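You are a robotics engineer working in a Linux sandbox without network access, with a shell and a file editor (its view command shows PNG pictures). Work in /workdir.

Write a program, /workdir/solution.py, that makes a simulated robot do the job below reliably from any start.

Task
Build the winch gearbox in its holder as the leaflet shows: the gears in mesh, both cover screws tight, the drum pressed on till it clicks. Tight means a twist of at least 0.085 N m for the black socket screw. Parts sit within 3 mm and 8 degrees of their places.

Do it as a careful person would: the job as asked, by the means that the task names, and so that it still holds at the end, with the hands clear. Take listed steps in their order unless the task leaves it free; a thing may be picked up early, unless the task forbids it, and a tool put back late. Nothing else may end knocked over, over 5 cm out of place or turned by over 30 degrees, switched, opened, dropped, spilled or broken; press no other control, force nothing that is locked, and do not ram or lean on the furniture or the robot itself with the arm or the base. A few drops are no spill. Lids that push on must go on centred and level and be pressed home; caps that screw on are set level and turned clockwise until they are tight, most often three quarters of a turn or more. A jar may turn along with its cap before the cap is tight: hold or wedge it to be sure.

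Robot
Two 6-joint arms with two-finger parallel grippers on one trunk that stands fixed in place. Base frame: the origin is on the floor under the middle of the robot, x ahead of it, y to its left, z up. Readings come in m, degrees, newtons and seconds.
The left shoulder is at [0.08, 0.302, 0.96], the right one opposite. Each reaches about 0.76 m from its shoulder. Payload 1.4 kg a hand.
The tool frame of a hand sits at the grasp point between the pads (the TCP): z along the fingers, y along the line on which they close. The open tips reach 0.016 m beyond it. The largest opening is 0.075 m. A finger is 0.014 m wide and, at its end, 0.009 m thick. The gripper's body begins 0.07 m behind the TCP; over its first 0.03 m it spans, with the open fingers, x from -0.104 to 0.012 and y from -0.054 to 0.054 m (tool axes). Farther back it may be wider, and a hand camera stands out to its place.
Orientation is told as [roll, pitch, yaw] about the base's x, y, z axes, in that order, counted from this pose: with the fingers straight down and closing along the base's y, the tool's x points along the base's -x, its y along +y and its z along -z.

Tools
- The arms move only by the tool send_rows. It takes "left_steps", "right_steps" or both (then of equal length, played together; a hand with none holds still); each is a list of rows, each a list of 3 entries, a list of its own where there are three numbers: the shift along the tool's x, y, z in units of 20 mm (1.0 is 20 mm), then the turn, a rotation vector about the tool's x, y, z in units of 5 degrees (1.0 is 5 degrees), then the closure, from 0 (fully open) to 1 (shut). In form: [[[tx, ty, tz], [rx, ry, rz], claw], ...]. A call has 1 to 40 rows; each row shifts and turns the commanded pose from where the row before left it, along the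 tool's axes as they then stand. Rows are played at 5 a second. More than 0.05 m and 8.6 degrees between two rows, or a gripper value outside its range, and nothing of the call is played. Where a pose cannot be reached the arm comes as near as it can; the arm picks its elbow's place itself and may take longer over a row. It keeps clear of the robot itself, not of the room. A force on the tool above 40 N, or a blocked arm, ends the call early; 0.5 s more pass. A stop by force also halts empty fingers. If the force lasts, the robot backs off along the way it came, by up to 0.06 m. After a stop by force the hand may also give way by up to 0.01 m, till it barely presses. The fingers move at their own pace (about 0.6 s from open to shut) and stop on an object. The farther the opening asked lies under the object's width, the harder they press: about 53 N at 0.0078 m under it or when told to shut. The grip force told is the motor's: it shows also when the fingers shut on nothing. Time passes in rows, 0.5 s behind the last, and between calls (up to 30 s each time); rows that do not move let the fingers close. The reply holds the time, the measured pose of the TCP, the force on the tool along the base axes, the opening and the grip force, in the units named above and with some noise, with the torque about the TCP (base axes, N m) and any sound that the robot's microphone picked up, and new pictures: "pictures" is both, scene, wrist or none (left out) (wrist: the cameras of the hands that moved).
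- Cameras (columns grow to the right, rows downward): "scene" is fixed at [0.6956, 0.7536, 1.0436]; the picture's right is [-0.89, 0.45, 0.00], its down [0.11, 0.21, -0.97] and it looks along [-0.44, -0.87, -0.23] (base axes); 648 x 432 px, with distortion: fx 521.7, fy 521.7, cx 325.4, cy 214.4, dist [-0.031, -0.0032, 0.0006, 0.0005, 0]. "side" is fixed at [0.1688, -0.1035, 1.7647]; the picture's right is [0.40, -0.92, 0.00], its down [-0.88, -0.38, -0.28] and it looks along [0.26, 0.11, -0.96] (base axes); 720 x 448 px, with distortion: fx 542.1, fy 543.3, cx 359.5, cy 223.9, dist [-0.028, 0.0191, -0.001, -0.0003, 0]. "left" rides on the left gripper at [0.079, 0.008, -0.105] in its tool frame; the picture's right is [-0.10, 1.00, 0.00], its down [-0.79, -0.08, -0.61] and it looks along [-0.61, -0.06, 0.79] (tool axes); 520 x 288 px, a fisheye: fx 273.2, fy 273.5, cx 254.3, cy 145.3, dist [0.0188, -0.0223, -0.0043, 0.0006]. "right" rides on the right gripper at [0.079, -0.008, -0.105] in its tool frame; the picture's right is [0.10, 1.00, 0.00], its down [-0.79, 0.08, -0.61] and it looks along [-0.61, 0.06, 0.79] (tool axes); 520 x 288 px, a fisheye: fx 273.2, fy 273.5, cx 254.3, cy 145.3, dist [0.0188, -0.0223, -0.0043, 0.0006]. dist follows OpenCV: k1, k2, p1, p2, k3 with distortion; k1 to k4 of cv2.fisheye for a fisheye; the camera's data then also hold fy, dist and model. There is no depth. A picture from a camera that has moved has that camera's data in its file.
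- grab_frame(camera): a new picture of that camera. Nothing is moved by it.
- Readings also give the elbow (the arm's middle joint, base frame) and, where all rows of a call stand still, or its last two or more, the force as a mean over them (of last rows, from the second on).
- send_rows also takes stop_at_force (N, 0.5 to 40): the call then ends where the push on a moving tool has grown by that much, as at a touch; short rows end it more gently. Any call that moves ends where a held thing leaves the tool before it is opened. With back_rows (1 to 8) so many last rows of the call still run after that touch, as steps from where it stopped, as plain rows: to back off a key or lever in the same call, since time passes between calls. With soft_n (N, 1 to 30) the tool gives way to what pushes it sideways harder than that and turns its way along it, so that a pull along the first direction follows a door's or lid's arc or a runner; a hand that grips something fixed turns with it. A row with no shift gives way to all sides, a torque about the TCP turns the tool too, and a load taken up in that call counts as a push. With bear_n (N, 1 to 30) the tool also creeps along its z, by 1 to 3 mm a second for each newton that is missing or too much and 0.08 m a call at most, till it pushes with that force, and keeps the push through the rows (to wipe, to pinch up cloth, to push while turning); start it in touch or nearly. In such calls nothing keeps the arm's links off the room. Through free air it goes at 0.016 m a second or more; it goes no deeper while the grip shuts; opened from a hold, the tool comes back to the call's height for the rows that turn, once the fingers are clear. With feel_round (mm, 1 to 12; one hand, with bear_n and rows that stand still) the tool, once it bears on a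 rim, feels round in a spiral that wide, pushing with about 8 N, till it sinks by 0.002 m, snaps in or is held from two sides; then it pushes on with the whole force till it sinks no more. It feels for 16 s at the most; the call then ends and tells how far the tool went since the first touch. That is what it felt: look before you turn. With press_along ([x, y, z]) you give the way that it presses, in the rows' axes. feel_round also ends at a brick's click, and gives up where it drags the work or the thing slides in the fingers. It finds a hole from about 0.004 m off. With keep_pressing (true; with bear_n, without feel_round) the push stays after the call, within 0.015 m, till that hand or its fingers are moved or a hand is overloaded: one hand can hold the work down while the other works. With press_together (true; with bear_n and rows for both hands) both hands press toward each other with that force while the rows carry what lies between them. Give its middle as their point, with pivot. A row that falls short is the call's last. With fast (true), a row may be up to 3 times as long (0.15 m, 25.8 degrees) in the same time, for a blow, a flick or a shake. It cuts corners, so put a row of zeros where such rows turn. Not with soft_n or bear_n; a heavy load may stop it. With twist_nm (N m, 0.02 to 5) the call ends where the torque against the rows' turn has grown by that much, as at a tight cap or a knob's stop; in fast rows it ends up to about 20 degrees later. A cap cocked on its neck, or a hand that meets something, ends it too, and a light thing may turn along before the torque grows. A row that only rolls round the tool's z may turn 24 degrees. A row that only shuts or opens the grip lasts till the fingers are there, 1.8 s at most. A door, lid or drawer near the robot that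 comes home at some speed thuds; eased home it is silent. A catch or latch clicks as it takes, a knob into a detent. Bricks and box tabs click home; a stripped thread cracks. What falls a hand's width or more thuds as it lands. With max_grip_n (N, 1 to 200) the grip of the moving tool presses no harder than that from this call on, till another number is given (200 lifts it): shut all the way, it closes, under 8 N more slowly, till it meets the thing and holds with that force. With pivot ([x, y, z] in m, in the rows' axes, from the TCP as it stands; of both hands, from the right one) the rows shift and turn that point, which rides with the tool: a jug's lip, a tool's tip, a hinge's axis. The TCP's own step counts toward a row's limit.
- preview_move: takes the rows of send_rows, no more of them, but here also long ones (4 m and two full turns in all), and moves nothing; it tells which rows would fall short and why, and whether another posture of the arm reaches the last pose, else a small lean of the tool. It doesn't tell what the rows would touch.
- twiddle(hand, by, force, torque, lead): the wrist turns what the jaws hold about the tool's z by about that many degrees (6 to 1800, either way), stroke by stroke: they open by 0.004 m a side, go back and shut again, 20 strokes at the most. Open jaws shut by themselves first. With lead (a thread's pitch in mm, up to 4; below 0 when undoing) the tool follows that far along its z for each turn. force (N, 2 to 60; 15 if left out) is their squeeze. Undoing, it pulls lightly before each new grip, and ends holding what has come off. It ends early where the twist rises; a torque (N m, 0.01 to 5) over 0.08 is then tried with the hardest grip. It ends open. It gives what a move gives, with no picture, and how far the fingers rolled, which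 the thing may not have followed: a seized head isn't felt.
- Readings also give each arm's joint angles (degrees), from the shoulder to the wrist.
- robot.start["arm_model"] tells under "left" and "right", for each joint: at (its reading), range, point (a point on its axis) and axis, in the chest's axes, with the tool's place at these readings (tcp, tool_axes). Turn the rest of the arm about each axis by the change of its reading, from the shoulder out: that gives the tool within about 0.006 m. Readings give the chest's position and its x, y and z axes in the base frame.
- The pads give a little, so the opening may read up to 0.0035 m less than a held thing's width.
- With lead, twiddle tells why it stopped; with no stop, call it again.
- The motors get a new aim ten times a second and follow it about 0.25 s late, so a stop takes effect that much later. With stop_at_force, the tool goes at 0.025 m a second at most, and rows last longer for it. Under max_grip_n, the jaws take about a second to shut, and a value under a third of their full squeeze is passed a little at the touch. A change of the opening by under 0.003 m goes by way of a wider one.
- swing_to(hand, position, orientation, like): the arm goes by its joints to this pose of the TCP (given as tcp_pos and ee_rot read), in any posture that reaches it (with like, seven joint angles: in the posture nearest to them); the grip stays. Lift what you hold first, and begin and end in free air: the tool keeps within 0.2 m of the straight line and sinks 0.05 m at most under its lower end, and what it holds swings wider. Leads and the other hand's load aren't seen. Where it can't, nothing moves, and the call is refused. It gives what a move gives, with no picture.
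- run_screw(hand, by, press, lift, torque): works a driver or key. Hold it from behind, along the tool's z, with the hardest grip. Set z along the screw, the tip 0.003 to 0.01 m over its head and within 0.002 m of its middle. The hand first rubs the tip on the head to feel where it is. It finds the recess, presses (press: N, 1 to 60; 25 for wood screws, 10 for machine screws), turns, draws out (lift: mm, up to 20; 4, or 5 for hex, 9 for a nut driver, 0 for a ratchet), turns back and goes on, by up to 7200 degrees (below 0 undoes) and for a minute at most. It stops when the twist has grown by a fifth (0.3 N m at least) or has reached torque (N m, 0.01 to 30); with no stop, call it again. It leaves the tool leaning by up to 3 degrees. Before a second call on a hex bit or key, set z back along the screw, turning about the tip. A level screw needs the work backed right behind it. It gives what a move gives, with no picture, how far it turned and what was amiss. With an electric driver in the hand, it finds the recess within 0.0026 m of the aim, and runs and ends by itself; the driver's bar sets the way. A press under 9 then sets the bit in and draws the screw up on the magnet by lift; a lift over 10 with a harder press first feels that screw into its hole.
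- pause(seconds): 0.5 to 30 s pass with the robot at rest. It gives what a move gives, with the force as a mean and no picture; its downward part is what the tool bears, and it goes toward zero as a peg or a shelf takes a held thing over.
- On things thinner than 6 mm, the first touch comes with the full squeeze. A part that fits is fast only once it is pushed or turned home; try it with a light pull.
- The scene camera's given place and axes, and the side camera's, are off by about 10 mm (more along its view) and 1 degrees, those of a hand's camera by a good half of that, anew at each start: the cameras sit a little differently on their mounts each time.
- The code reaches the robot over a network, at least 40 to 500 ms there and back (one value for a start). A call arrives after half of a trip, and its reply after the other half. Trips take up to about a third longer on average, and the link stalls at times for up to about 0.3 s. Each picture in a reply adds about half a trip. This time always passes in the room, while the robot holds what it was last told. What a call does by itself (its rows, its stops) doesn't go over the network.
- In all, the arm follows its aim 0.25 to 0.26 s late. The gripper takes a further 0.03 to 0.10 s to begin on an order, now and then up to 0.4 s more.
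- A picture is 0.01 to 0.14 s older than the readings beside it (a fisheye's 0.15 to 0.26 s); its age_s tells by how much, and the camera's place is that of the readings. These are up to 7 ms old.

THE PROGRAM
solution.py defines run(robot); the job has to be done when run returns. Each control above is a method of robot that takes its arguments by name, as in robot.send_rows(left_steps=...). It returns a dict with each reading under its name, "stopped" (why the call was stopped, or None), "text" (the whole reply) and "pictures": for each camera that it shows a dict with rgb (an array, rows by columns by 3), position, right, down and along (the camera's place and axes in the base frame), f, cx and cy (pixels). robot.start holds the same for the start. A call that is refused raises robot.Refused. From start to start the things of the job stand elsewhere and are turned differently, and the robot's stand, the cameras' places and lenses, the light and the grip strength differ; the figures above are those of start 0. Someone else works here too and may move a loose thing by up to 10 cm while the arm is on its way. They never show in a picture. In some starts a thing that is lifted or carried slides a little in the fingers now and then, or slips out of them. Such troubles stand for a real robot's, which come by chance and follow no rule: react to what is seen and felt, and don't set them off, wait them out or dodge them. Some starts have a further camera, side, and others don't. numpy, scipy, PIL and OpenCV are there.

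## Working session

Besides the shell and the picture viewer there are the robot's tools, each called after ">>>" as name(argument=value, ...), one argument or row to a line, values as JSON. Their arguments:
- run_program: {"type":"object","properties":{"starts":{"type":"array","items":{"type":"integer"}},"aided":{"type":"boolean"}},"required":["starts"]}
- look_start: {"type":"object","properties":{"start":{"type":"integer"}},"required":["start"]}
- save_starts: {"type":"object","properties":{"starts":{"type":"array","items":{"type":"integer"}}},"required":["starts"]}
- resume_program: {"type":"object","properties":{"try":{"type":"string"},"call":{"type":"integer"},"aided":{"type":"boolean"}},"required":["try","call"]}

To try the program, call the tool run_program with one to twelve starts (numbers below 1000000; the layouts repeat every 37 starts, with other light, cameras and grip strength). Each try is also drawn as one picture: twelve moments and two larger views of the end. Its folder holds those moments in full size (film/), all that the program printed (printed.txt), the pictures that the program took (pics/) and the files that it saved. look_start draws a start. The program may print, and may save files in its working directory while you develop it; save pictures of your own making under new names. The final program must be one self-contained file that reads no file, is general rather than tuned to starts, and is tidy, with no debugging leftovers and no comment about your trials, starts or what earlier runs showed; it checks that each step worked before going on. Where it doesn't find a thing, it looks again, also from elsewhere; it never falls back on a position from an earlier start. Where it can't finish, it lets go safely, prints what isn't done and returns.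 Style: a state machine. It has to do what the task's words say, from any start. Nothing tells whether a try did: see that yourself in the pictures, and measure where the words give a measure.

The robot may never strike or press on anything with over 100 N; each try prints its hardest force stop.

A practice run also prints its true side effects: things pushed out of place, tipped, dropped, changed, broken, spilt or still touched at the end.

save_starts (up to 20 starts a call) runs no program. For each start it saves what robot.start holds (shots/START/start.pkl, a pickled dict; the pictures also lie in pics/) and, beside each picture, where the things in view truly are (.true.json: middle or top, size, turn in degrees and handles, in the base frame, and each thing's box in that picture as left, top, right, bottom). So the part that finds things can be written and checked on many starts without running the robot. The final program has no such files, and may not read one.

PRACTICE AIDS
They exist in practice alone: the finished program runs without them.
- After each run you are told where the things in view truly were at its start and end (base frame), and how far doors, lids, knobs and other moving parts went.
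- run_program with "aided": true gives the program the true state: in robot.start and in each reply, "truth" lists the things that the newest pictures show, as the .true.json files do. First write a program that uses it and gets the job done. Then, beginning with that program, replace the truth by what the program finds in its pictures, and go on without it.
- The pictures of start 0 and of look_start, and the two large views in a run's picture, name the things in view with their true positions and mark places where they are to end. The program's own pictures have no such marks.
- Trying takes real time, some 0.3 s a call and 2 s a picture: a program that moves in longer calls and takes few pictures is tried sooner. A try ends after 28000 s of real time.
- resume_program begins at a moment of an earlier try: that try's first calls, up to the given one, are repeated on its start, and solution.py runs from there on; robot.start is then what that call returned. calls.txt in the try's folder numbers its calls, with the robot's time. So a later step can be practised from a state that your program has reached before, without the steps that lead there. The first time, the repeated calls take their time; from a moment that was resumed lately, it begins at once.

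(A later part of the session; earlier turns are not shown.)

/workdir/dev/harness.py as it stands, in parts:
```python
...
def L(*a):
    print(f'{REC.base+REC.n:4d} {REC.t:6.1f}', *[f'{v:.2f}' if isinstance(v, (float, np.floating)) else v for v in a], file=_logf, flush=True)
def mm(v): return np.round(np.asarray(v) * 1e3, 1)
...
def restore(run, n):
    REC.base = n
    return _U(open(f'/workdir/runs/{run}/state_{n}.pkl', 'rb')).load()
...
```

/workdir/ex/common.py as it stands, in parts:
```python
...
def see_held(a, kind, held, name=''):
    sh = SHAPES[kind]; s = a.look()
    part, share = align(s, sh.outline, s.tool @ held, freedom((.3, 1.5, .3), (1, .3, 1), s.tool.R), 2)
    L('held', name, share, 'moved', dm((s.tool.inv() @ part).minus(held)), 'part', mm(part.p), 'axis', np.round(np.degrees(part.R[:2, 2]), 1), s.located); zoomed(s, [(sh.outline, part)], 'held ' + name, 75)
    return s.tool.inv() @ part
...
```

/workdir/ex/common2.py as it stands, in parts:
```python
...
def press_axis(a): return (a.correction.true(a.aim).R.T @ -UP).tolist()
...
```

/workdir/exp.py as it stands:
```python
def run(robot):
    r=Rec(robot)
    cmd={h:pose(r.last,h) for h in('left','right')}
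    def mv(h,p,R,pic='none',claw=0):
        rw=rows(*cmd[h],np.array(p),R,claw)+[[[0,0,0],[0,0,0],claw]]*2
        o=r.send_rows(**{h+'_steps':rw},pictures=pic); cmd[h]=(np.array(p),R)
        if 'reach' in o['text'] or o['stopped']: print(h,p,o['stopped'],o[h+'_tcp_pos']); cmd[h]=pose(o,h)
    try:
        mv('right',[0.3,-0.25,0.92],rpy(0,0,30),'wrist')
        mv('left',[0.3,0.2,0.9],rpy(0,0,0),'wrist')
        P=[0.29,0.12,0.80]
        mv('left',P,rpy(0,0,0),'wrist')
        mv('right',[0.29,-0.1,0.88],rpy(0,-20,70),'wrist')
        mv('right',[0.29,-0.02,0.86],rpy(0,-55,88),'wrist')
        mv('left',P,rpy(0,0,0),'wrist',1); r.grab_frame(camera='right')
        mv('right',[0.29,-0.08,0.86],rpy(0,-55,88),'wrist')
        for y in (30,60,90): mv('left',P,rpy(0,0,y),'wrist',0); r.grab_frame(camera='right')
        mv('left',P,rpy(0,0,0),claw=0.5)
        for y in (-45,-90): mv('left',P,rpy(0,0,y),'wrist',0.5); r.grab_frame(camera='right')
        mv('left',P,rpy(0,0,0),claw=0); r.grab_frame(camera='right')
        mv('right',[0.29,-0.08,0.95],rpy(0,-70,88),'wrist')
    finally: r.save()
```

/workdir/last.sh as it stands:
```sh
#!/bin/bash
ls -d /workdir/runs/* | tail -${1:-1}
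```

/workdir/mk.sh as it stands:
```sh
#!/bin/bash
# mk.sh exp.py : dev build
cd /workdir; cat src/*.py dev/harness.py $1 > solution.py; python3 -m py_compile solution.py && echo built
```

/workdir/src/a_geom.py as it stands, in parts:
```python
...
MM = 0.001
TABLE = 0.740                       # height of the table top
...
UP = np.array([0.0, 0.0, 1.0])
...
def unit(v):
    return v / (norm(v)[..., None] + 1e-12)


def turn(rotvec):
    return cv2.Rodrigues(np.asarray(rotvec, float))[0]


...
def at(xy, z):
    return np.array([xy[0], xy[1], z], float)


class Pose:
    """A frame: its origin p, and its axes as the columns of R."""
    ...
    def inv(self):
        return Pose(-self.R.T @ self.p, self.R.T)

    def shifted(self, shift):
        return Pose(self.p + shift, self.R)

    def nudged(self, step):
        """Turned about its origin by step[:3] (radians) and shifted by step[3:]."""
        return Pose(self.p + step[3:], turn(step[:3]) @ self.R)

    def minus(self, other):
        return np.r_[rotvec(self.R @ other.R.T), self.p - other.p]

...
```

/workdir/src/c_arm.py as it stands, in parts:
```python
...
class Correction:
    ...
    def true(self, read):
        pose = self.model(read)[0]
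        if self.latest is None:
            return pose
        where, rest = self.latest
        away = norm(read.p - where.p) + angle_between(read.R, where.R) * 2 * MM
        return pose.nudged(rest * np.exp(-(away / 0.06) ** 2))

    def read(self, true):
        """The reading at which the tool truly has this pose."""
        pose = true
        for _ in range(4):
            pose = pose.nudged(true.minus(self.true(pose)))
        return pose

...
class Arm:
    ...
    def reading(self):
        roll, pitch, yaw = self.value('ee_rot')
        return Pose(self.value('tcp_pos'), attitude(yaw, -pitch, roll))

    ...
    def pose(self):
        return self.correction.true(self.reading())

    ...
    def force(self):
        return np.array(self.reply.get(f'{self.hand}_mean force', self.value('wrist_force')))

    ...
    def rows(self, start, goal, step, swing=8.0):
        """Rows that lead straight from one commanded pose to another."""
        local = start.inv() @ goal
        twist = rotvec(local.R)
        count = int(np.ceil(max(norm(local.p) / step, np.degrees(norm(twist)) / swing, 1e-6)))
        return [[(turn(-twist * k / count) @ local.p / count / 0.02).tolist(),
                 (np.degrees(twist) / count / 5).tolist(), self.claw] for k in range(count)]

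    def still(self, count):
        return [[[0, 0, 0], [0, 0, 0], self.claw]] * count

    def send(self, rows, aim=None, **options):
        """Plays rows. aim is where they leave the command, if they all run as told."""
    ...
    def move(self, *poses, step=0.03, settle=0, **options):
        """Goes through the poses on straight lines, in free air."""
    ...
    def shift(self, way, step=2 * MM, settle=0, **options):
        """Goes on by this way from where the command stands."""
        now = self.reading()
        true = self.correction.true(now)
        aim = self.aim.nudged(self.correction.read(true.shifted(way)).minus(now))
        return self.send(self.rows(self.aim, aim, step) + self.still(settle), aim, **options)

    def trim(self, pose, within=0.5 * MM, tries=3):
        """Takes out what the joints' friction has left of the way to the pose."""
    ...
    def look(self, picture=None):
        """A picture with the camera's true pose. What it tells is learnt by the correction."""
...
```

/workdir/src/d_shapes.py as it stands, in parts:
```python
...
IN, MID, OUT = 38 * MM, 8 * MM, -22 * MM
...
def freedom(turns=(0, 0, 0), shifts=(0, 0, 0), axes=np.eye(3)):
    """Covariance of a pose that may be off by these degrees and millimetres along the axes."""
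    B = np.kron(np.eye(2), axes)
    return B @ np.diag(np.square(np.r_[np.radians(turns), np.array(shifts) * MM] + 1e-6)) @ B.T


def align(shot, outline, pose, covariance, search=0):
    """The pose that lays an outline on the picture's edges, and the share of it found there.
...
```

```bash
cd /workdir; cat >> ex/common2.py <<'E'
def path2(a, pivot, moves, **k):
    """moves: (shift, rotvec deg) from the present command"""
    now = a.reading(); true = a.correction.true(now); rows = []; aim = start = a.aim
    for d, rv in moves:
        T = Pose(pivot + d, turn(np.radians(rv))) @ Pose(-pivot) @ true
        g = start.nudged(a.correction.read(T).minus(now)); rows += a.rows(aim, g, .05); aim = g
    return a.send(rows, None if 'bear_n' in k else aim, **k)
E
cat > ex/e10.py <<'E'
def dev_main(robot):
    S = restore('015_start0', 41); a, held = S['held']; R = a.pose.R
    P = lambda z: S['case'] @ np.array([0, MID, z * MM - TABLE]); R = (a.pose @ held).R
    for t in range(6):
        ang = t * 1.05 + .3; off = np.array([np.cos(ang), np.sin(ang), 0]) * 1.1 * MM
        for name in 'EFGH':
            t0 = REC.t; z3 = np.zeros(3)
            if name == 'H':
                u = -unit(at(a.pose.R[:, 0], 0)) * (-1); ax = np.cross(UP, u); al = 14
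                g = Pose(P(758) + off - u * 2.5 * MM, turn(ax * np.radians(al)) @ R) @ held.inv(); a.move(g.shifted(UP * .003), g, step=.004); a.trim(g, .4 * MM, 2)
                a.shift(-UP * .004, step=MM); p0 = (a.pose @ held).p; f0 = a.force
                mv = [((u * k * .75 - UP * k * .2) * MM, z3) for k in range(1, 9)] + [((u * (6 - k * .25) - UP * (1.6 + k * .15)) * MM, -ax * al * k / 8) for k in range(1, 9)] + [((u * (4 - k * .5) - UP * 2.8) * MM, -ax * al) for k in range(1, 4)]
                r = path2(a, p0, mv)
            else:
                g = Pose(P(757.5) + off, R) @ held.inv(); a.move(g.shifted(UP * .003), g, step=.004); a.trim(g, .4 * MM, 2)
                a.shift(-UP * .003, step=MM); p0 = (a.pose @ held).p; f0 = a.force
                if p0[2] > .753:
                    if name == 'E': r = a.send(a.still(5), bear_n=8, feel_round=4, press_along=press_axis(a))
                    if name == 'F': r = a.send(a.still(5), bear_n=5, feel_round=7, press_along=press_axis(a))
                    if name == 'G':
                        u = unit(at(a.pose.R[:, 1], 0)); v = np.cross(UP, u)
                        mv = [((u * 4.5 * np.sin(k * np.pi / 3) * min(1, (40 - k) / 3) + v * np.interp(k, (0, 3, 36, 40), (0, -2, 2, 0)) - UP * k / 40) * MM, z3) for k in range(1, 41)]
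                        r = path2(a, p0, mv)
            p1 = (a.pose @ held).p; f1 = a.force
            a.shift(-UP * .002, step=MM); p2 = (a.pose @ held).p
            L(name, mm(p0 - P(756)), f0[2], '->', mm(p1 - P(756)), f1, mm(p2 - P(756))[2], a.force[2], 'IN' if p2[2] < .7525 else '', REC.t - t0)
            a.shift(UP * (.760 - p2[2] + .003), step=.004)
        a.move(Pose(P(765), R) @ held.inv())
        held = see_held(a, 'bush', held); s = a.look(); S['case'], sh = align(s, case_outline, S['case'], freedom((0, 0, .5), (1, 1, 0))); L('case', mm(S['case'].p), sh)
E
./mk.sh "ex/common.py ex/common2.py ex/e10.py"
```

```text
built
```

>>> resume_program(
  try="runs/015_start0",
  call=41,
)

```text
start 0: the program ran to its end; ended at 559 s after 180 calls; force stops 0; side effects: gb bush1 is still touched; picture: runs/017_start0/film.png
truly, at the start (base frame, m): bronze bush middle [0.326, 0.185, 0.747], turned 90.0 degrees; short steel shaft middle [0.49, 0.239, 0.769], turned -90.0 degrees; bronze bush middle [0.232, 0.001, 0.747], turned -10.0 degrees; short steel shaft middle [0.49, 0.205, 0.769], turned -90.0 degrees; bronze bush middle [0.537, 0.311, 0.747], turned 48.0 degrees; long steel shaft middle [0.49, 0.171, 0.777], turned -90.0 degrees; black spacer middle [0.575, 0.107, 0.744], turned 117.0 degrees; orange double gear middle [0.568, 0.03, 0.749], turned 2.0 degrees; white pinion middle [0.426, 0.151, 0.749], turned -76.0 degrees; blue output gear middle [0.411, 0.008, 0.744], turned -174.0 degrees; clear gearbox cover middle [0.51, -0.115, 0.753], turned -111.0 degrees; black socket screw middle [0.585, 0.181, 0.748], turned -102.0 degrees; black socket screw middle [0.565, 0.271, 0.748], turned -16.0 degrees; red winch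 drum middle [0.371, -0.098, 0.751], turned -134.0 degrees; address label middle [0.446, 0.44, 0.815], turned -90.0 degrees; label feeder middle [0.491, 0.44, 0.777], turned -90.0 degrees
truly, at the end (base frame, m): bronze bush middle [0.331, 0.059, 0.769], turned 65.0 degrees; short steel shaft middle [0.49, 0.239, 0.769], turned -90.0 degrees; bronze bush middle [0.232, 0.001, 0.747], turned -10.0 degrees; short steel shaft middle [0.49, 0.205, 0.769], turned -90.0 degrees; bronze bush middle [0.537, 0.311, 0.747], turned 48.0 degrees; long steel shaft middle [0.49, 0.171, 0.777], turned -90.0 degrees; black spacer middle [0.575, 0.107, 0.744], turned 117.0 degrees; orange double gear middle [0.568, 0.03, 0.749], turned 2.0 degrees; white pinion middle [0.426, 0.151, 0.749], turned -76.0 degrees; blue output gear middle [0.411, 0.008, 0.744], turned -174.0 degrees; clear gearbox cover middle [0.51, -0.115, 0.753], turned -111.0 degrees; black socket screw middle [0.585, 0.181, 0.748], turned -102.0 degrees; black socket screw middle [0.565, 0.271, 0.748], turned -16.0 degrees; red winch drum middle [0.371, -0.098, 0.751], turned -134.0 degrees; purple gearbox case middle [0.33, 0.05, 0.763], turned -90.0 degrees; red-handled hex key middle [0.49, 0.069, 0.789], turned -90.0 degrees
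```

```bash
cd /workdir; cat $(./last.sh)/log.txt | cut -c13-200
```

```text
E [ 1.2  0.8 -0.3] 3.80 -> [-0.2 -0.6 -1.5] [-1.23  0.63  9.92] -1.80 14.10  99.30
F [ 1.6 -0.8 -0.6] 2.10 -> [-0.5 -4.5 -0.5] [-1.77  1.55  7.35] -0.80 10.50  24.50
G [ 0.6 -2.7 -0.6] 3.20 -> [ 0.1 -3.2 -0.7] [-4.3  4.9  3.3] -1.10 8.90  16.60
H [ 5.2 -5.8  1.4] 6.90 -> [ 5.6 -5.2 -0.3] [-3.2  0.3 14. ] -0.60 17.20  12.40
held  0.45 moved [ 0.   0.2 -0.  -0.2  0.1  0.3] part [323.1  66.1 762.5] axis [-0.3  1.1] True
case [320.2  60.6 740. ] 0.79
E [ 0.7  0.8 -1.5] 1.70 -> [-0.1 -0.1 -2.4] [-1.02  0.63  9.98] -2.90 13.70  26.10
F [1.1 0.3 0.7] 1.00 -> [-0.7  2.4 -6.7] [-0.18  0.2   6.93] -7.10 11.50 IN 24.80
G [ 1.5  0.3 -0.5] 5.10 -> [ 1.4  0.5 -0.7] [-2.1  2.3  4.8] -1.20 9.30  16.40
H [ 2.4 -0.4 -0.2] 8.10 -> [ 3.6 -0.3 -1.2] [-2.2  1.5 12.1] -1.40 15.00  12.40
held  0.46 moved [ 0.  -0.  -0.   0.1  0.2  0. ] part [320.6  70.5 761.8] axis [-0.7 -0.2] True
case [320.4  60.2 740. ] 0.73
   STOP stopped in row 5 (left hand): it sank and bears again, or is held from two sides; the comm
E [-0.1  0.9 -0.7] 1.60 -> [-1.8  0.8 -6.4] [-0.73  0.87  9.26] -6.90 7.60 IN 15.30
F [-1.2  1.3 -1.2] 0.80 -> [-2.6 -2.9 -6.9] [-0.15  0.48  7.04] -7.60 12.40 IN 24.00
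G [-4.7 -0.4 -0.3] 5.30 -> [-5.  -0.7 -0.5] [-1.7  3.1  6.5] -1.00 11.40  16.40
H [ 2.3 -3.5 -0.4] 8.20 -> [ 2.7 -3.1 -1.3] [-1.6  1.6 12. ] -1.60 16.90  12.10
held  0.54 moved [ 0.   0.  -0.  -0.1 -0.  -0.3] part [320.9  66.6 762.2] axis [-0.2  0.5] True
case [320.1  59.7 740. ] 0.78
E [-1.9  0.2  0.1] 4.00 -> [-1.7  0.1 -1.5] [-0.55  0.44  9.88] -1.80 12.80  25.70
F [-1.4 -0.4 -0.4] 1.20 -> [-3.2 -3.3 -0.9] [-0.05  0.71  7.2 ] -1.30 11.40  24.50
G [-6.4 -4.7  0.1] 4.90 -> [-6.8 -5.1 -0.4] [-2.1  2.8  9.8] -0.60 11.80  16.60
H [-1.8 -6.4 -0.7] 16.20 -> [-0.3 -7.1 -1. ] [-2.8  2.1 14.8] -1.50 20.00  12.30
held  0.52 moved [-0.   1.9  0.   0.1 -0.1 -0.5] part [318.6  61.  761.4] axis [1.7 0.4] True
case [320.3  59.6 740. ] 0.83
   STOP stopped in row 5 (left hand): it sank and bears again, or is held from two sides; the comm
E [-0.1 -1.1 -0.6] 3.10 -> [-0.  -1.6 -5.7] [-0.13  0.58  9.09] -6.30 7.40 IN 14.80
   STOP stopped in row 5 (left hand): it sank and bears again, or is held from two sides; the comm
F [-0.1 -0.2 -0.7] 4.50 -> [ 0.5 -1.2 -5.7] [0.15 0.15 6.56] -6.10 6.90 IN 11.10
G [-0.3 -1.4 -0.5] 0.10 -> [ 0.5 -1.8 -2.8] [-1.6  2.9  0.3] -3.70 0.50 IN 16.40
H [ 1.  -2.3 -0.6] 3.70 -> [ 2.2 -1.8 -1.2] [-2.7  3.1  9.7] -1.70 14.80  12.20
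held  0.56 moved [-0.   1.6  0.   0.1 -0.1  0.1] part [318.5  68.3 761.9] axis [ 0.9 -1.5] True
case [319.9  60.2 740. ] 0.79
E [ 1.3 -0.8 -0.6] 2.10 -> [ 1.5 -1.2 -6.9] [-1.01  0.52  9.72] -7.40 13.50 IN 26.60
F [-1.   2.1 -0.1] 8.30 -> [-1.5 -0.8 -0.5] [-0.05 -0.57  7.19] -1.00 11.00  24.00
G [ 0.9 -1.  -1.2] 0.80 -> [ 0.6 -1.3 -4.1] [-2.   1.9 -0.1] -5.00 1.20 IN 16.10
H [ 3.5 -4.3  0.2] 7.40 -> [ 4.8 -4.6 -0. ] [-1.7  2.1  9.8] -0.80 14.50  12.00
held  0.58 moved [ 0.   1.4 -0.   0.3 -0.   0. ] part [321.4  68.3 762.3] axis [ 0.5 -0.6] True
case [320.5  60.2 740. ] 0.76
```

```bash
cd /workdir && ls -la src ex dev && cat mk.sh last.sh && cat src/a_geom.py src/b_shot.py
```

```text
dev:
total 20
drwxr-xr-x  2 agent agent 4096 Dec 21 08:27 .
drwxr-xr-x 11 agent agent 4096 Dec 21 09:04 ..
-rw-r--r--  1 agent agent 3366 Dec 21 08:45 harness.py
-rw-r--r--  1 agent agent 2884 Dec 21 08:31 lib.py
-rw-r--r--  1 agent agent 2579 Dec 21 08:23 meas.py

ex:
total 64
drwxr-xr-x  2 agent agent 4096 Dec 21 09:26 .
drwxr-xr-x 11 agent agent 4096 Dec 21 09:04 ..
-rw-r--r--  1 agent agent 4608 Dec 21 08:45 common.py
-rw-r--r--  1 agent agent 6151 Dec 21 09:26 common2.py
-rw-r--r--  1 agent agent 1283 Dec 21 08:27 e1.py
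-rw-r--r--  1 agent agent 2359 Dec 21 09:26 e10.py
-rw-r--r--  1 agent agent 1301 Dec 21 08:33 e2.py
-rw-r--r--  1 agent agent  998 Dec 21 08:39 e3.py
-rw-r--r--  1 agent agent  588 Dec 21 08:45 e4.py
-rw-r--r--  1 agent agent  902 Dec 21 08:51 e5.py
-rw-r--r--  1 agent agent 1362 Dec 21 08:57 e6.py
-rw-r--r--  1 agent agent  723 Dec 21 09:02 e7.py
-rw-r--r--  1 agent agent  350 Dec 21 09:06 e8.py
-rw-r--r--  1 agent agent 1443 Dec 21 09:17 e9.py

src:
total 52
drwxr-xr-x  2 agent agent  4096 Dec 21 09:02 .
drwxr-xr-x 11 agent agent  4096 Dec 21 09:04 ..
-rw-r--r--  1 agent agent  3131 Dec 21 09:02 a_geom.py
-rw-r--r--  1 agent agent 11808 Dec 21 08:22 b_shot.py
-rw-r--r--  1 agent agent  9979 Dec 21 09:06 c_arm.py
-rw-r--r--  1 agent agent  6649 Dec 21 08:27 d_shapes.py
-rw-r--r--  1 agent agent  4108 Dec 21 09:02 e_relief.py
#!/bin/bash
# mk.sh exp.py : dev build
cd /workdir; cat src/*.py dev/harness.py $1 > solution.py; python3 -m py_compile solution.py && echo built
#!/bin/bash
ls -d /workdir/runs/* | tail -${1:-1}
"""Builds the winch gearbox in its holder, in the order of the leaflet.

The hand cameras find their own place from the grid of the cutting mat, and
that corrects the arms' readings. Each part is found by its colour, measured
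by its edges, carried on a path that is checked against a model of the table
top, put in by sight and touch, and looked at again before the next step.
Lengths are in metres, angles in degrees unless a name says otherwise.
"""
import functools

import cv2
import numpy as np
from scipy.spatial.transform import Rotation

MM = 0.001
TABLE = 0.740                       # height of the table top
MAT = TABLE + 0.5 * MM              # height of the cutting mat's face
GRID = 0.020                        # pitch of the lines on the mat
UP = np.array([0.0, 0.0, 1.0])
HANDS = ('left', 'right')
SIDE = {'left': 1.0, 'right': -1.0}


class Trouble(Exception):
    """A step did not go as it should; the text says what was seen or felt."""


# --------------------------------------------------------------------------
# Poses
# --------------------------------------------------------------------------

def norm(v):
    return np.linalg.norm(v, axis=-1)


def unit(v):
    return v / (norm(v)[..., None] + 1e-12)


def turn(rotvec):
    return cv2.Rodrigues(np.asarray(rotvec, float))[0]


def rotvec(R):
    return Rotation.from_matrix(R).as_rotvec()


def angle_between(A, B):
    return np.degrees(np.arccos(np.clip((np.trace(A.T @ B) - 1) / 2, -1, 1)))


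def wrap(angle, period=360.0):
    return (angle + period / 2) % period - period / 2


def spin(yaw):
    return turn(UP * np.radians(yaw))


def attitude(yaw, tilt, roll=0.0):
    """Tool axes: the fingers lean by tilt from straight down toward the heading yaw."""
    lean = turn([0, -np.radians(tilt), 0]) @ turn([np.radians(roll), 0, 0])
    return spin(yaw) @ lean @ np.diag([-1.0, 1.0, -1.0])


def at(xy, z):
    return np.array([xy[0], xy[1], z], float)


class Pose:
    """A frame: its origin p, and its axes as the columns of R."""

    def __init__(self, p, R=None):
        self.p = np.array(p, float)
        self.R = np.eye(3) if R is None else np.array(R, float)

    def __matmul__(self, other):
        if isinstance(other, Pose):
            return Pose(self.p + self.R @ other.p, self.R @ other.R)
        return np.asarray(other) @ self.R.T + self.p

    def inv(self):
        return Pose(-self.R.T @ self.p, self.R.T)

    def shifted(self, shift):
        return Pose(self.p + shift, self.R)

    def nudged(self, step):
        """Turned about its origin by step[:3] (radians) and shifted by step[3:]."""
        return Pose(self.p + step[3:], turn(step[:3]) @ self.R)

    def minus(self, other):
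        return np.r_[rotvec(self.R @ other.R.T), self.p - other.p]

    def toward(self, other, share):
        return self.nudged(other.minus(self) * share)

    @property
    def yaw(self):
        """Heading of a tool frame, told by its closing axis."""
        return np.degrees(np.arctan2(-self.R[0, 1], self.R[1, 1]))

    @property
    def tilt(self):
        return np.degrees(np.arctan2(-self.R[2, 0], -self.R[2, 2]))


# --------------------------------------------------------------------------
# Pictures
# --------------------------------------------------------------------------

def sample(image, uv):
    return cv2.remap(image, uv[..., 0].astype(np.float32), uv[..., 1].astype(np.float32),
                     cv2.INTER_CUBIC, borderMode=cv2.BORDER_REPLICATE)


def disc(radius):
    return cv2.getStructuringElement(cv2.MORPH_ELLIPSE, (2 * radius + 1,) * 2)


def grown(mask, radius):
    change = cv2.dilate if radius > 0 else cv2.erode
    return change(mask.astype(np.uint8), disc(abs(radius))) > 0


def camera_pose(picture):
    u, _, v = np.linalg.svd(np.array([picture['right'], picture['down'], picture['along']]).T)
    return Pose(picture['position'], u @ v)


class Shot:
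    """A picture of a hand camera, with its fisheye lens and its place."""

    def __init__(self, picture, pose):
        self.rgb = picture['rgb'].astype(np.float32)
        self.focal = np.array([picture['f'], picture.get('fy', picture['f'])])
        self.centre = np.array([picture['cx'], picture['cy']])
        self.dist = np.array(picture['dist'], float)
        self.pose = pose
        self.tool = None
        self.located = False
        self.hidden = np.zeros(self.rgb.shape[:2], bool)

    def bend(self, theta):
        k, t = self.dist, theta * theta
        return 1 + t * (k[0] + t * (k[1] + t * (k[2] + t * k[3])))

    def project(self, points):
        local = (np.asarray(points) - self.pose.p) @ self.pose.R
        r = norm(local[..., :2]) + 1e-12
        theta = np.minimum(np.arctan2(r, local[..., 2]), 1.4)
        return local[..., :2] * (theta * self.bend(theta) / r)[..., None] * self.focal + self.centre

    def rays(self, uv):
        """Directions in the camera's own axes."""
        m = (np.asarray(uv, float) - self.centre) / self.focal
        theta = r = norm(m) + 1e-12
        for _ in range(6):
            theta = r / self.bend(theta)
        return np.concatenate([m * (np.sin(theta) / r)[..., None], np.cos(theta)[..., None]], -1)

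    def on_level(self, uv, z):
        d = self.rays(uv) @ self.pose.R.T
        return self.pose.p + d * ((z - self.pose.p[2]) / np.minimum(d[..., 2], -0.02))[..., None]

    def shows(self, uv, margin=3):
        """Which pixels lie in the picture and not behind the gripper."""
        h, w = self.hidden.shape
        u, v = np.rint(uv[..., 0]).astype(int), np.rint(uv[..., 1]).astype(int)
        inside = (u >= margin) & (u < w - margin) & (v >= margin) & (v < h - margin)
        return inside & ~self.hidden[np.clip(v, 0, h - 1), np.clip(u, 0, w - 1)]

    def paint(self, solids):
        """Mask of convex solids, each given by points on it."""
        mask = np.zeros(self.hidden.shape, np.uint8)
        for points in solids:
            hull = cv2.convexHull(np.rint(self.project(points) * 8).astype(np.int32))
            cv2.fillConvexPoly(mask, hull, 1, shift=3)
        return mask > 0

    def across(self, points, tangents):
        """Pixels of points on edges, and the directions across those edges."""
        uv = self.project(points)
        along = unit(self.project(points + tangents * 1e-4) - uv)
        return uv, np.c_[along[:, 1], -along[:, 0]]

    def edges(self, uv, normals, reach, image=None, sign=0):
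        """Offset along each normal to the clearest edge within reach, and its contrast."""
        image = self.rgb if image is None else image
        t = np.arange(-reach - 1, reach + 1.01, 0.5)
        line = uv[:, None] + normals[:, None] * t[None, :, None]
        aside = np.c_[-normals[:, 1], normals[:, 0]][:, None]
        strip = sum(sample(image, line + aside * a) for a in (-0.8, 0, 0.8)) / 3
        step = (strip[:, 2:] - strip[:, :-2]).reshape(len(uv), len(t) - 2, -1)
        size = norm(step) * (step.sum(2) * np.reshape(sign, (-1, 1)) >= 0)
        i = np.argmax(size[:, 1:-1] * np.exp(-(t[2:-2] / reach) ** 2 / 2), 1) + 1
        a, b, c = (size[np.arange(len(i)), i + k] for k in (-1, 0, 1))
        peak = np.clip((a - c) / np.minimum(a - 2 * b + c, -1e-6), -1, 1) / 4
        return t[1:-1][i] + peak, b * (b >= a) * (b >= c)


def mat_mask(rgb):
    r, g, b = cv2.split(cv2.GaussianBlur(rgb, (0, 0), 1.0) + 2)
    return (g > 1.15 * r) & (g > 0.93 * b) & (g > 30) & (b > 0.55 * g)


def grid_points(shot):
    """Pixels on the mat's lines, and the directions across those lines."""
    on_mat = grown(mat_mask(shot.rgb) & ~shot.hidden, -3)
    on_mat[:3] = on_mat[-3:] = on_mat[:, :3] = on_mat[:, -3:] = False
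    light = cv2.GaussianBlur(np.log(shot.rgb @ np.float32([0.4, 0.4, 0.2]) + 8), (0, 0), 1.1)
    gx, gy, xx, yy, xy = (cv2.Sobel(light, cv2.CV_32F, a, b) / (8 if a + b == 1 else 4)
                          for a, b in ((1, 0), (0, 1), (2, 0), (0, 2), (1, 1)))
    half = np.hypot((xx - yy) / 2, xy)
    sharp, flat = (xx + yy) / 2 - half, (xx + yy) / 2 + half
    angle = np.arctan2(-2 * xy, yy - xx) / 2
    t = -(gx * np.cos(angle) + gy * np.sin(angle)) / np.minimum(sharp, -1e-6)
    du, dv = t * np.cos(angle), t * np.sin(angle)
    ridge = on_mat & (sharp < -0.006) & (abs(du) < 0.55) & (abs(dv) < 0.55) & (abs(flat) < -0.6 * sharp)
    weight = np.where(on_mat & (sharp < 0), sharp * sharp, 0)
    c, s = (cv2.GaussianBlur(weight * f(2 * angle), (0, 0), 1.8)[ridge] for f in (np.cos, np.sin))
    v, u = np.nonzero(ridge)
    angle = np.arctan2(s, c) / 2
    return np.c_[u + du[ridge], v + dv[ridge]], np.c_[np.cos(angle), np.sin(angle)]


def locate_on_grid(shot, sigma):
    """The camera's pose that puts the mat's lines on multiples of GRID, and its covariance.

    sigma is how far off shot.pose may be (three radians, three metres). The fit starts on a
    patch and grows from there. None if the lines do not agree on a pose.
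    """
    uv, normals = grid_points(shot)
    prior = shot.pose
    spots = shot.on_level(uv, MAT)
    run = unit(shot.on_level(uv + normals[:, ::-1] * [-1, 1], MAT) - spots)
    keep = (norm(spots - prior.p) < 0.4) & (unit(spots - prior.p)[:, 2] < -0.3) & (abs(run).max(1) > 0.93)
    if keep.sum() < 120:
        return None
    uv, normals, spots, run = uv[keep], normals[keep], spots[keep], run[keep]
    rays, axis = shot.rays(uv), (abs(run[:, 0]) > abs(run[:, 1])).astype(int)
    rows = np.arange(len(uv))
    pixel = abs((shot.on_level(uv + normals, MAT) - spots)[rows, axis]) + 1e-5
    stiffness = np.diag(1 / np.square(sigma))

    seeds = spots[::max(1, len(spots) // 60)]
    patches = norm(spots[None] - seeds[:, None]) < 0.035
    waves = np.array([(patches & (axis == k)) @ np.exp(2j * np.pi * spots[:, k] / GRID) for k in (0, 1)])
    merit = abs(waves).min(0)
    best = None
    for _ in range(5):
        seed = np.argmax(merit)
        merit[norm(seeds - seeds[seed]) < 0.04] *= 0.3
        pose = prior.shifted(at(-np.angle(waves[:, seed]) * GRID / 2 / np.pi, 0))
        away = norm(spots - seeds[seed])
        for radius in (35, 35, 45, 55, 70, 85, 100, 130, 170, 220, 500, 999, 999, 999, 999):
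            d = rays @ pose.R.T
            arm = d * ((MAT - pose.p[2]) / d[:, 2])[:, None]
            miss = wrap((pose.p + arm)[rows, axis], GRID) / pixel
            slope = np.eye(3)[axis] - np.outer(d[rows, axis] / d[:, 2], UP)
            J = np.c_[np.cross(arm, slope), slope] / pixel[:, None]
            scale = 0.7 if radius == 999 else np.maximum(2 * MM / pixel, 0.7)
            weight = (away < radius * MM) / (1 + (miss / scale) ** 2) ** 2
            H = (J.T * weight) @ J + stiffness
            pose = pose.nudged(-np.linalg.solve(H, J.T @ (weight * miss) + stiffness @ pose.minus(prior)))
        share = np.mean(abs(miss) < 0.7)
        if best is None or share > best[0]:
            best = share, pose, np.linalg.inv(H)
        if share > 0.8:
            break
    share, pose, covariance = best
    if share < 0.6:
        return None
    return pose.shifted(at(-np.round((pose.p - prior.p) / GRID) * GRID, 0)), covariance


# --------------------------------------------------------------------------
# The gripper's shape, in the tool frame
# --------------------------------------------------------------------------

OPENING = 0.075
TIP = 12.5 * MM                     # how far the fingertips reach beyond the TCP
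BACK = 7 * MM                       # the fingers' face toward the camera
FINGER_Z = np.array([12.5, 4.5, -3.5, -11.5, -19.5, -33.5, -48.5, -59, -72]) * MM
FINGER_THICK = np.array([2.06, 3.47, 4.92, 6.23, 9.05, 15.0, 21.2, 26, 27]) * MM
FINGER_FRONT = np.array([[7, -0.7, 12.5], [-3.5, -0.66, 12.5], [-13.85, -0.48, 2.5], [-22.5, -0.12, -7.5],
                         [-31.4, 0.54, -17.5], [-40.8, 1.2, -27.5], [-68, 2, -47], [-104, 3, -57],
                         [-104, 3, -72]]) * MM


def finger_outline(width):
    """Points and tangents on the outline of both open fingers, as their camera sees it."""
    def outer(z):
        return np.c_[np.full(len(z), BACK), np.interp(-z, -FINGER_Z, FINGER_THICK), z]

    def front(s):
        return np.array([np.interp(s, range(len(FINGER_FRONT)), c) for c in FINGER_FRONT.T]).T

    z, s = np.linspace(11, -48, 30) * MM, np.linspace(0.2, 5, 25)
    points = np.r_[outer(z), front(s), [[BACK, 0.7 * MM, TIP]] * 3] + [0, width / 2, 0]
    tangents = unit(np.r_[outer(z - MM) - outer(z + MM), front(s - 0.05) - front(s + 0.05), [[0, 1, 0]] * 3])
    return np.r_[points, points * [1, -1, 1]], np.r_[tangents, -tangents * [1, -1, 1]]


def finger_sections(width):
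    """The four corners of each finger at each height of FINGER_Z."""
    front = np.interp(-FINGER_Z, -FINGER_FRONT[1:, 2], FINGER_FRONT[1:, 0])
    one = np.array([[[x, width / 2 + y, z] for x in (BACK, f) for y in (-0.6 * MM, t)]
                    for z, t, f in zip(FINGER_Z, FINGER_THICK, front)])
    return one, one * [1, -1, 1]


def gripper_mask(shot, tool, width):
    solids = [tool @ finger[k:k + 2].reshape(-1, 3)
              for finger in finger_sections(width) for k in range(len(FINGER_Z) - 1)]
    solids += [tool @ np.array([[x, y + dy, z] for x in (0.012, -0.104) for dy in (0, 0.02)
                                for z in (-0.064, -0.09)]) for y in np.arange(-0.07, 0.06, 0.02)]
    return grown(shot.paint(solids), 2)


def camera_on_tool(pictures, nominal, width):
    """Where the camera truly sits on the tool, from the fingers' outline in its pictures."""
    points, tangents = finger_outline(width)
    shots = [Shot(picture, nominal) for picture in pictures]
    view = shots[0]
    light = np.mean([cv2.GaussianBlur(np.log(s.rgb.max(2) + 10), (0, 0), 2) for s in shots], 0)

    def contrast(shift):
        view.pose = nominal.shifted(shift)
        uv, normals = view.across(points, tangents)
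        outside, inside = sample(light, np.stack([uv + 3 * normals, uv - 3 * normals]))
        return np.clip(outside - inside, -0.4, 0.4).sum()

    steps = np.arange(-12, 13) * 2 * MM
    shifts = np.stack(np.meshgrid(steps, steps[4:-4], steps), -1).reshape(-1, 3)
    pose = nominal.shifted(max(shifts[norm(shifts) < 0.028], key=contrast))
    stiffness = np.diag(1 / np.square([0.007] * 3 + [0.008] * 3))
    for reach in (6, 4, 3, 2, 2, 2):
        view.pose = pose
        uv, normals = view.across(points, tangents)
        J = np.zeros((len(uv), 6))
        for k in range(6):
            view.pose = pose.nudged(np.eye(6)[k] * 1e-5)
            J[:, k] = ((view.project(points) - uv) * normals).sum(1) / 1e-5
        H, g = stiffness.copy(), -stiffness @ pose.minus(nominal)
        for shot in shots:
            offset, strength = shot.edges(uv, normals, reach, sign=1)
            weight = np.clip(strength / 20, 0, 1) ** 2 / (1 + (offset * 4 / reach) ** 2) * 8 / len(shots)
            H += (J.T * weight) @ J
            g += J.T @ (weight * offset)
        pose = pose.nudged(np.linalg.solve(H, g))
    return pose
```

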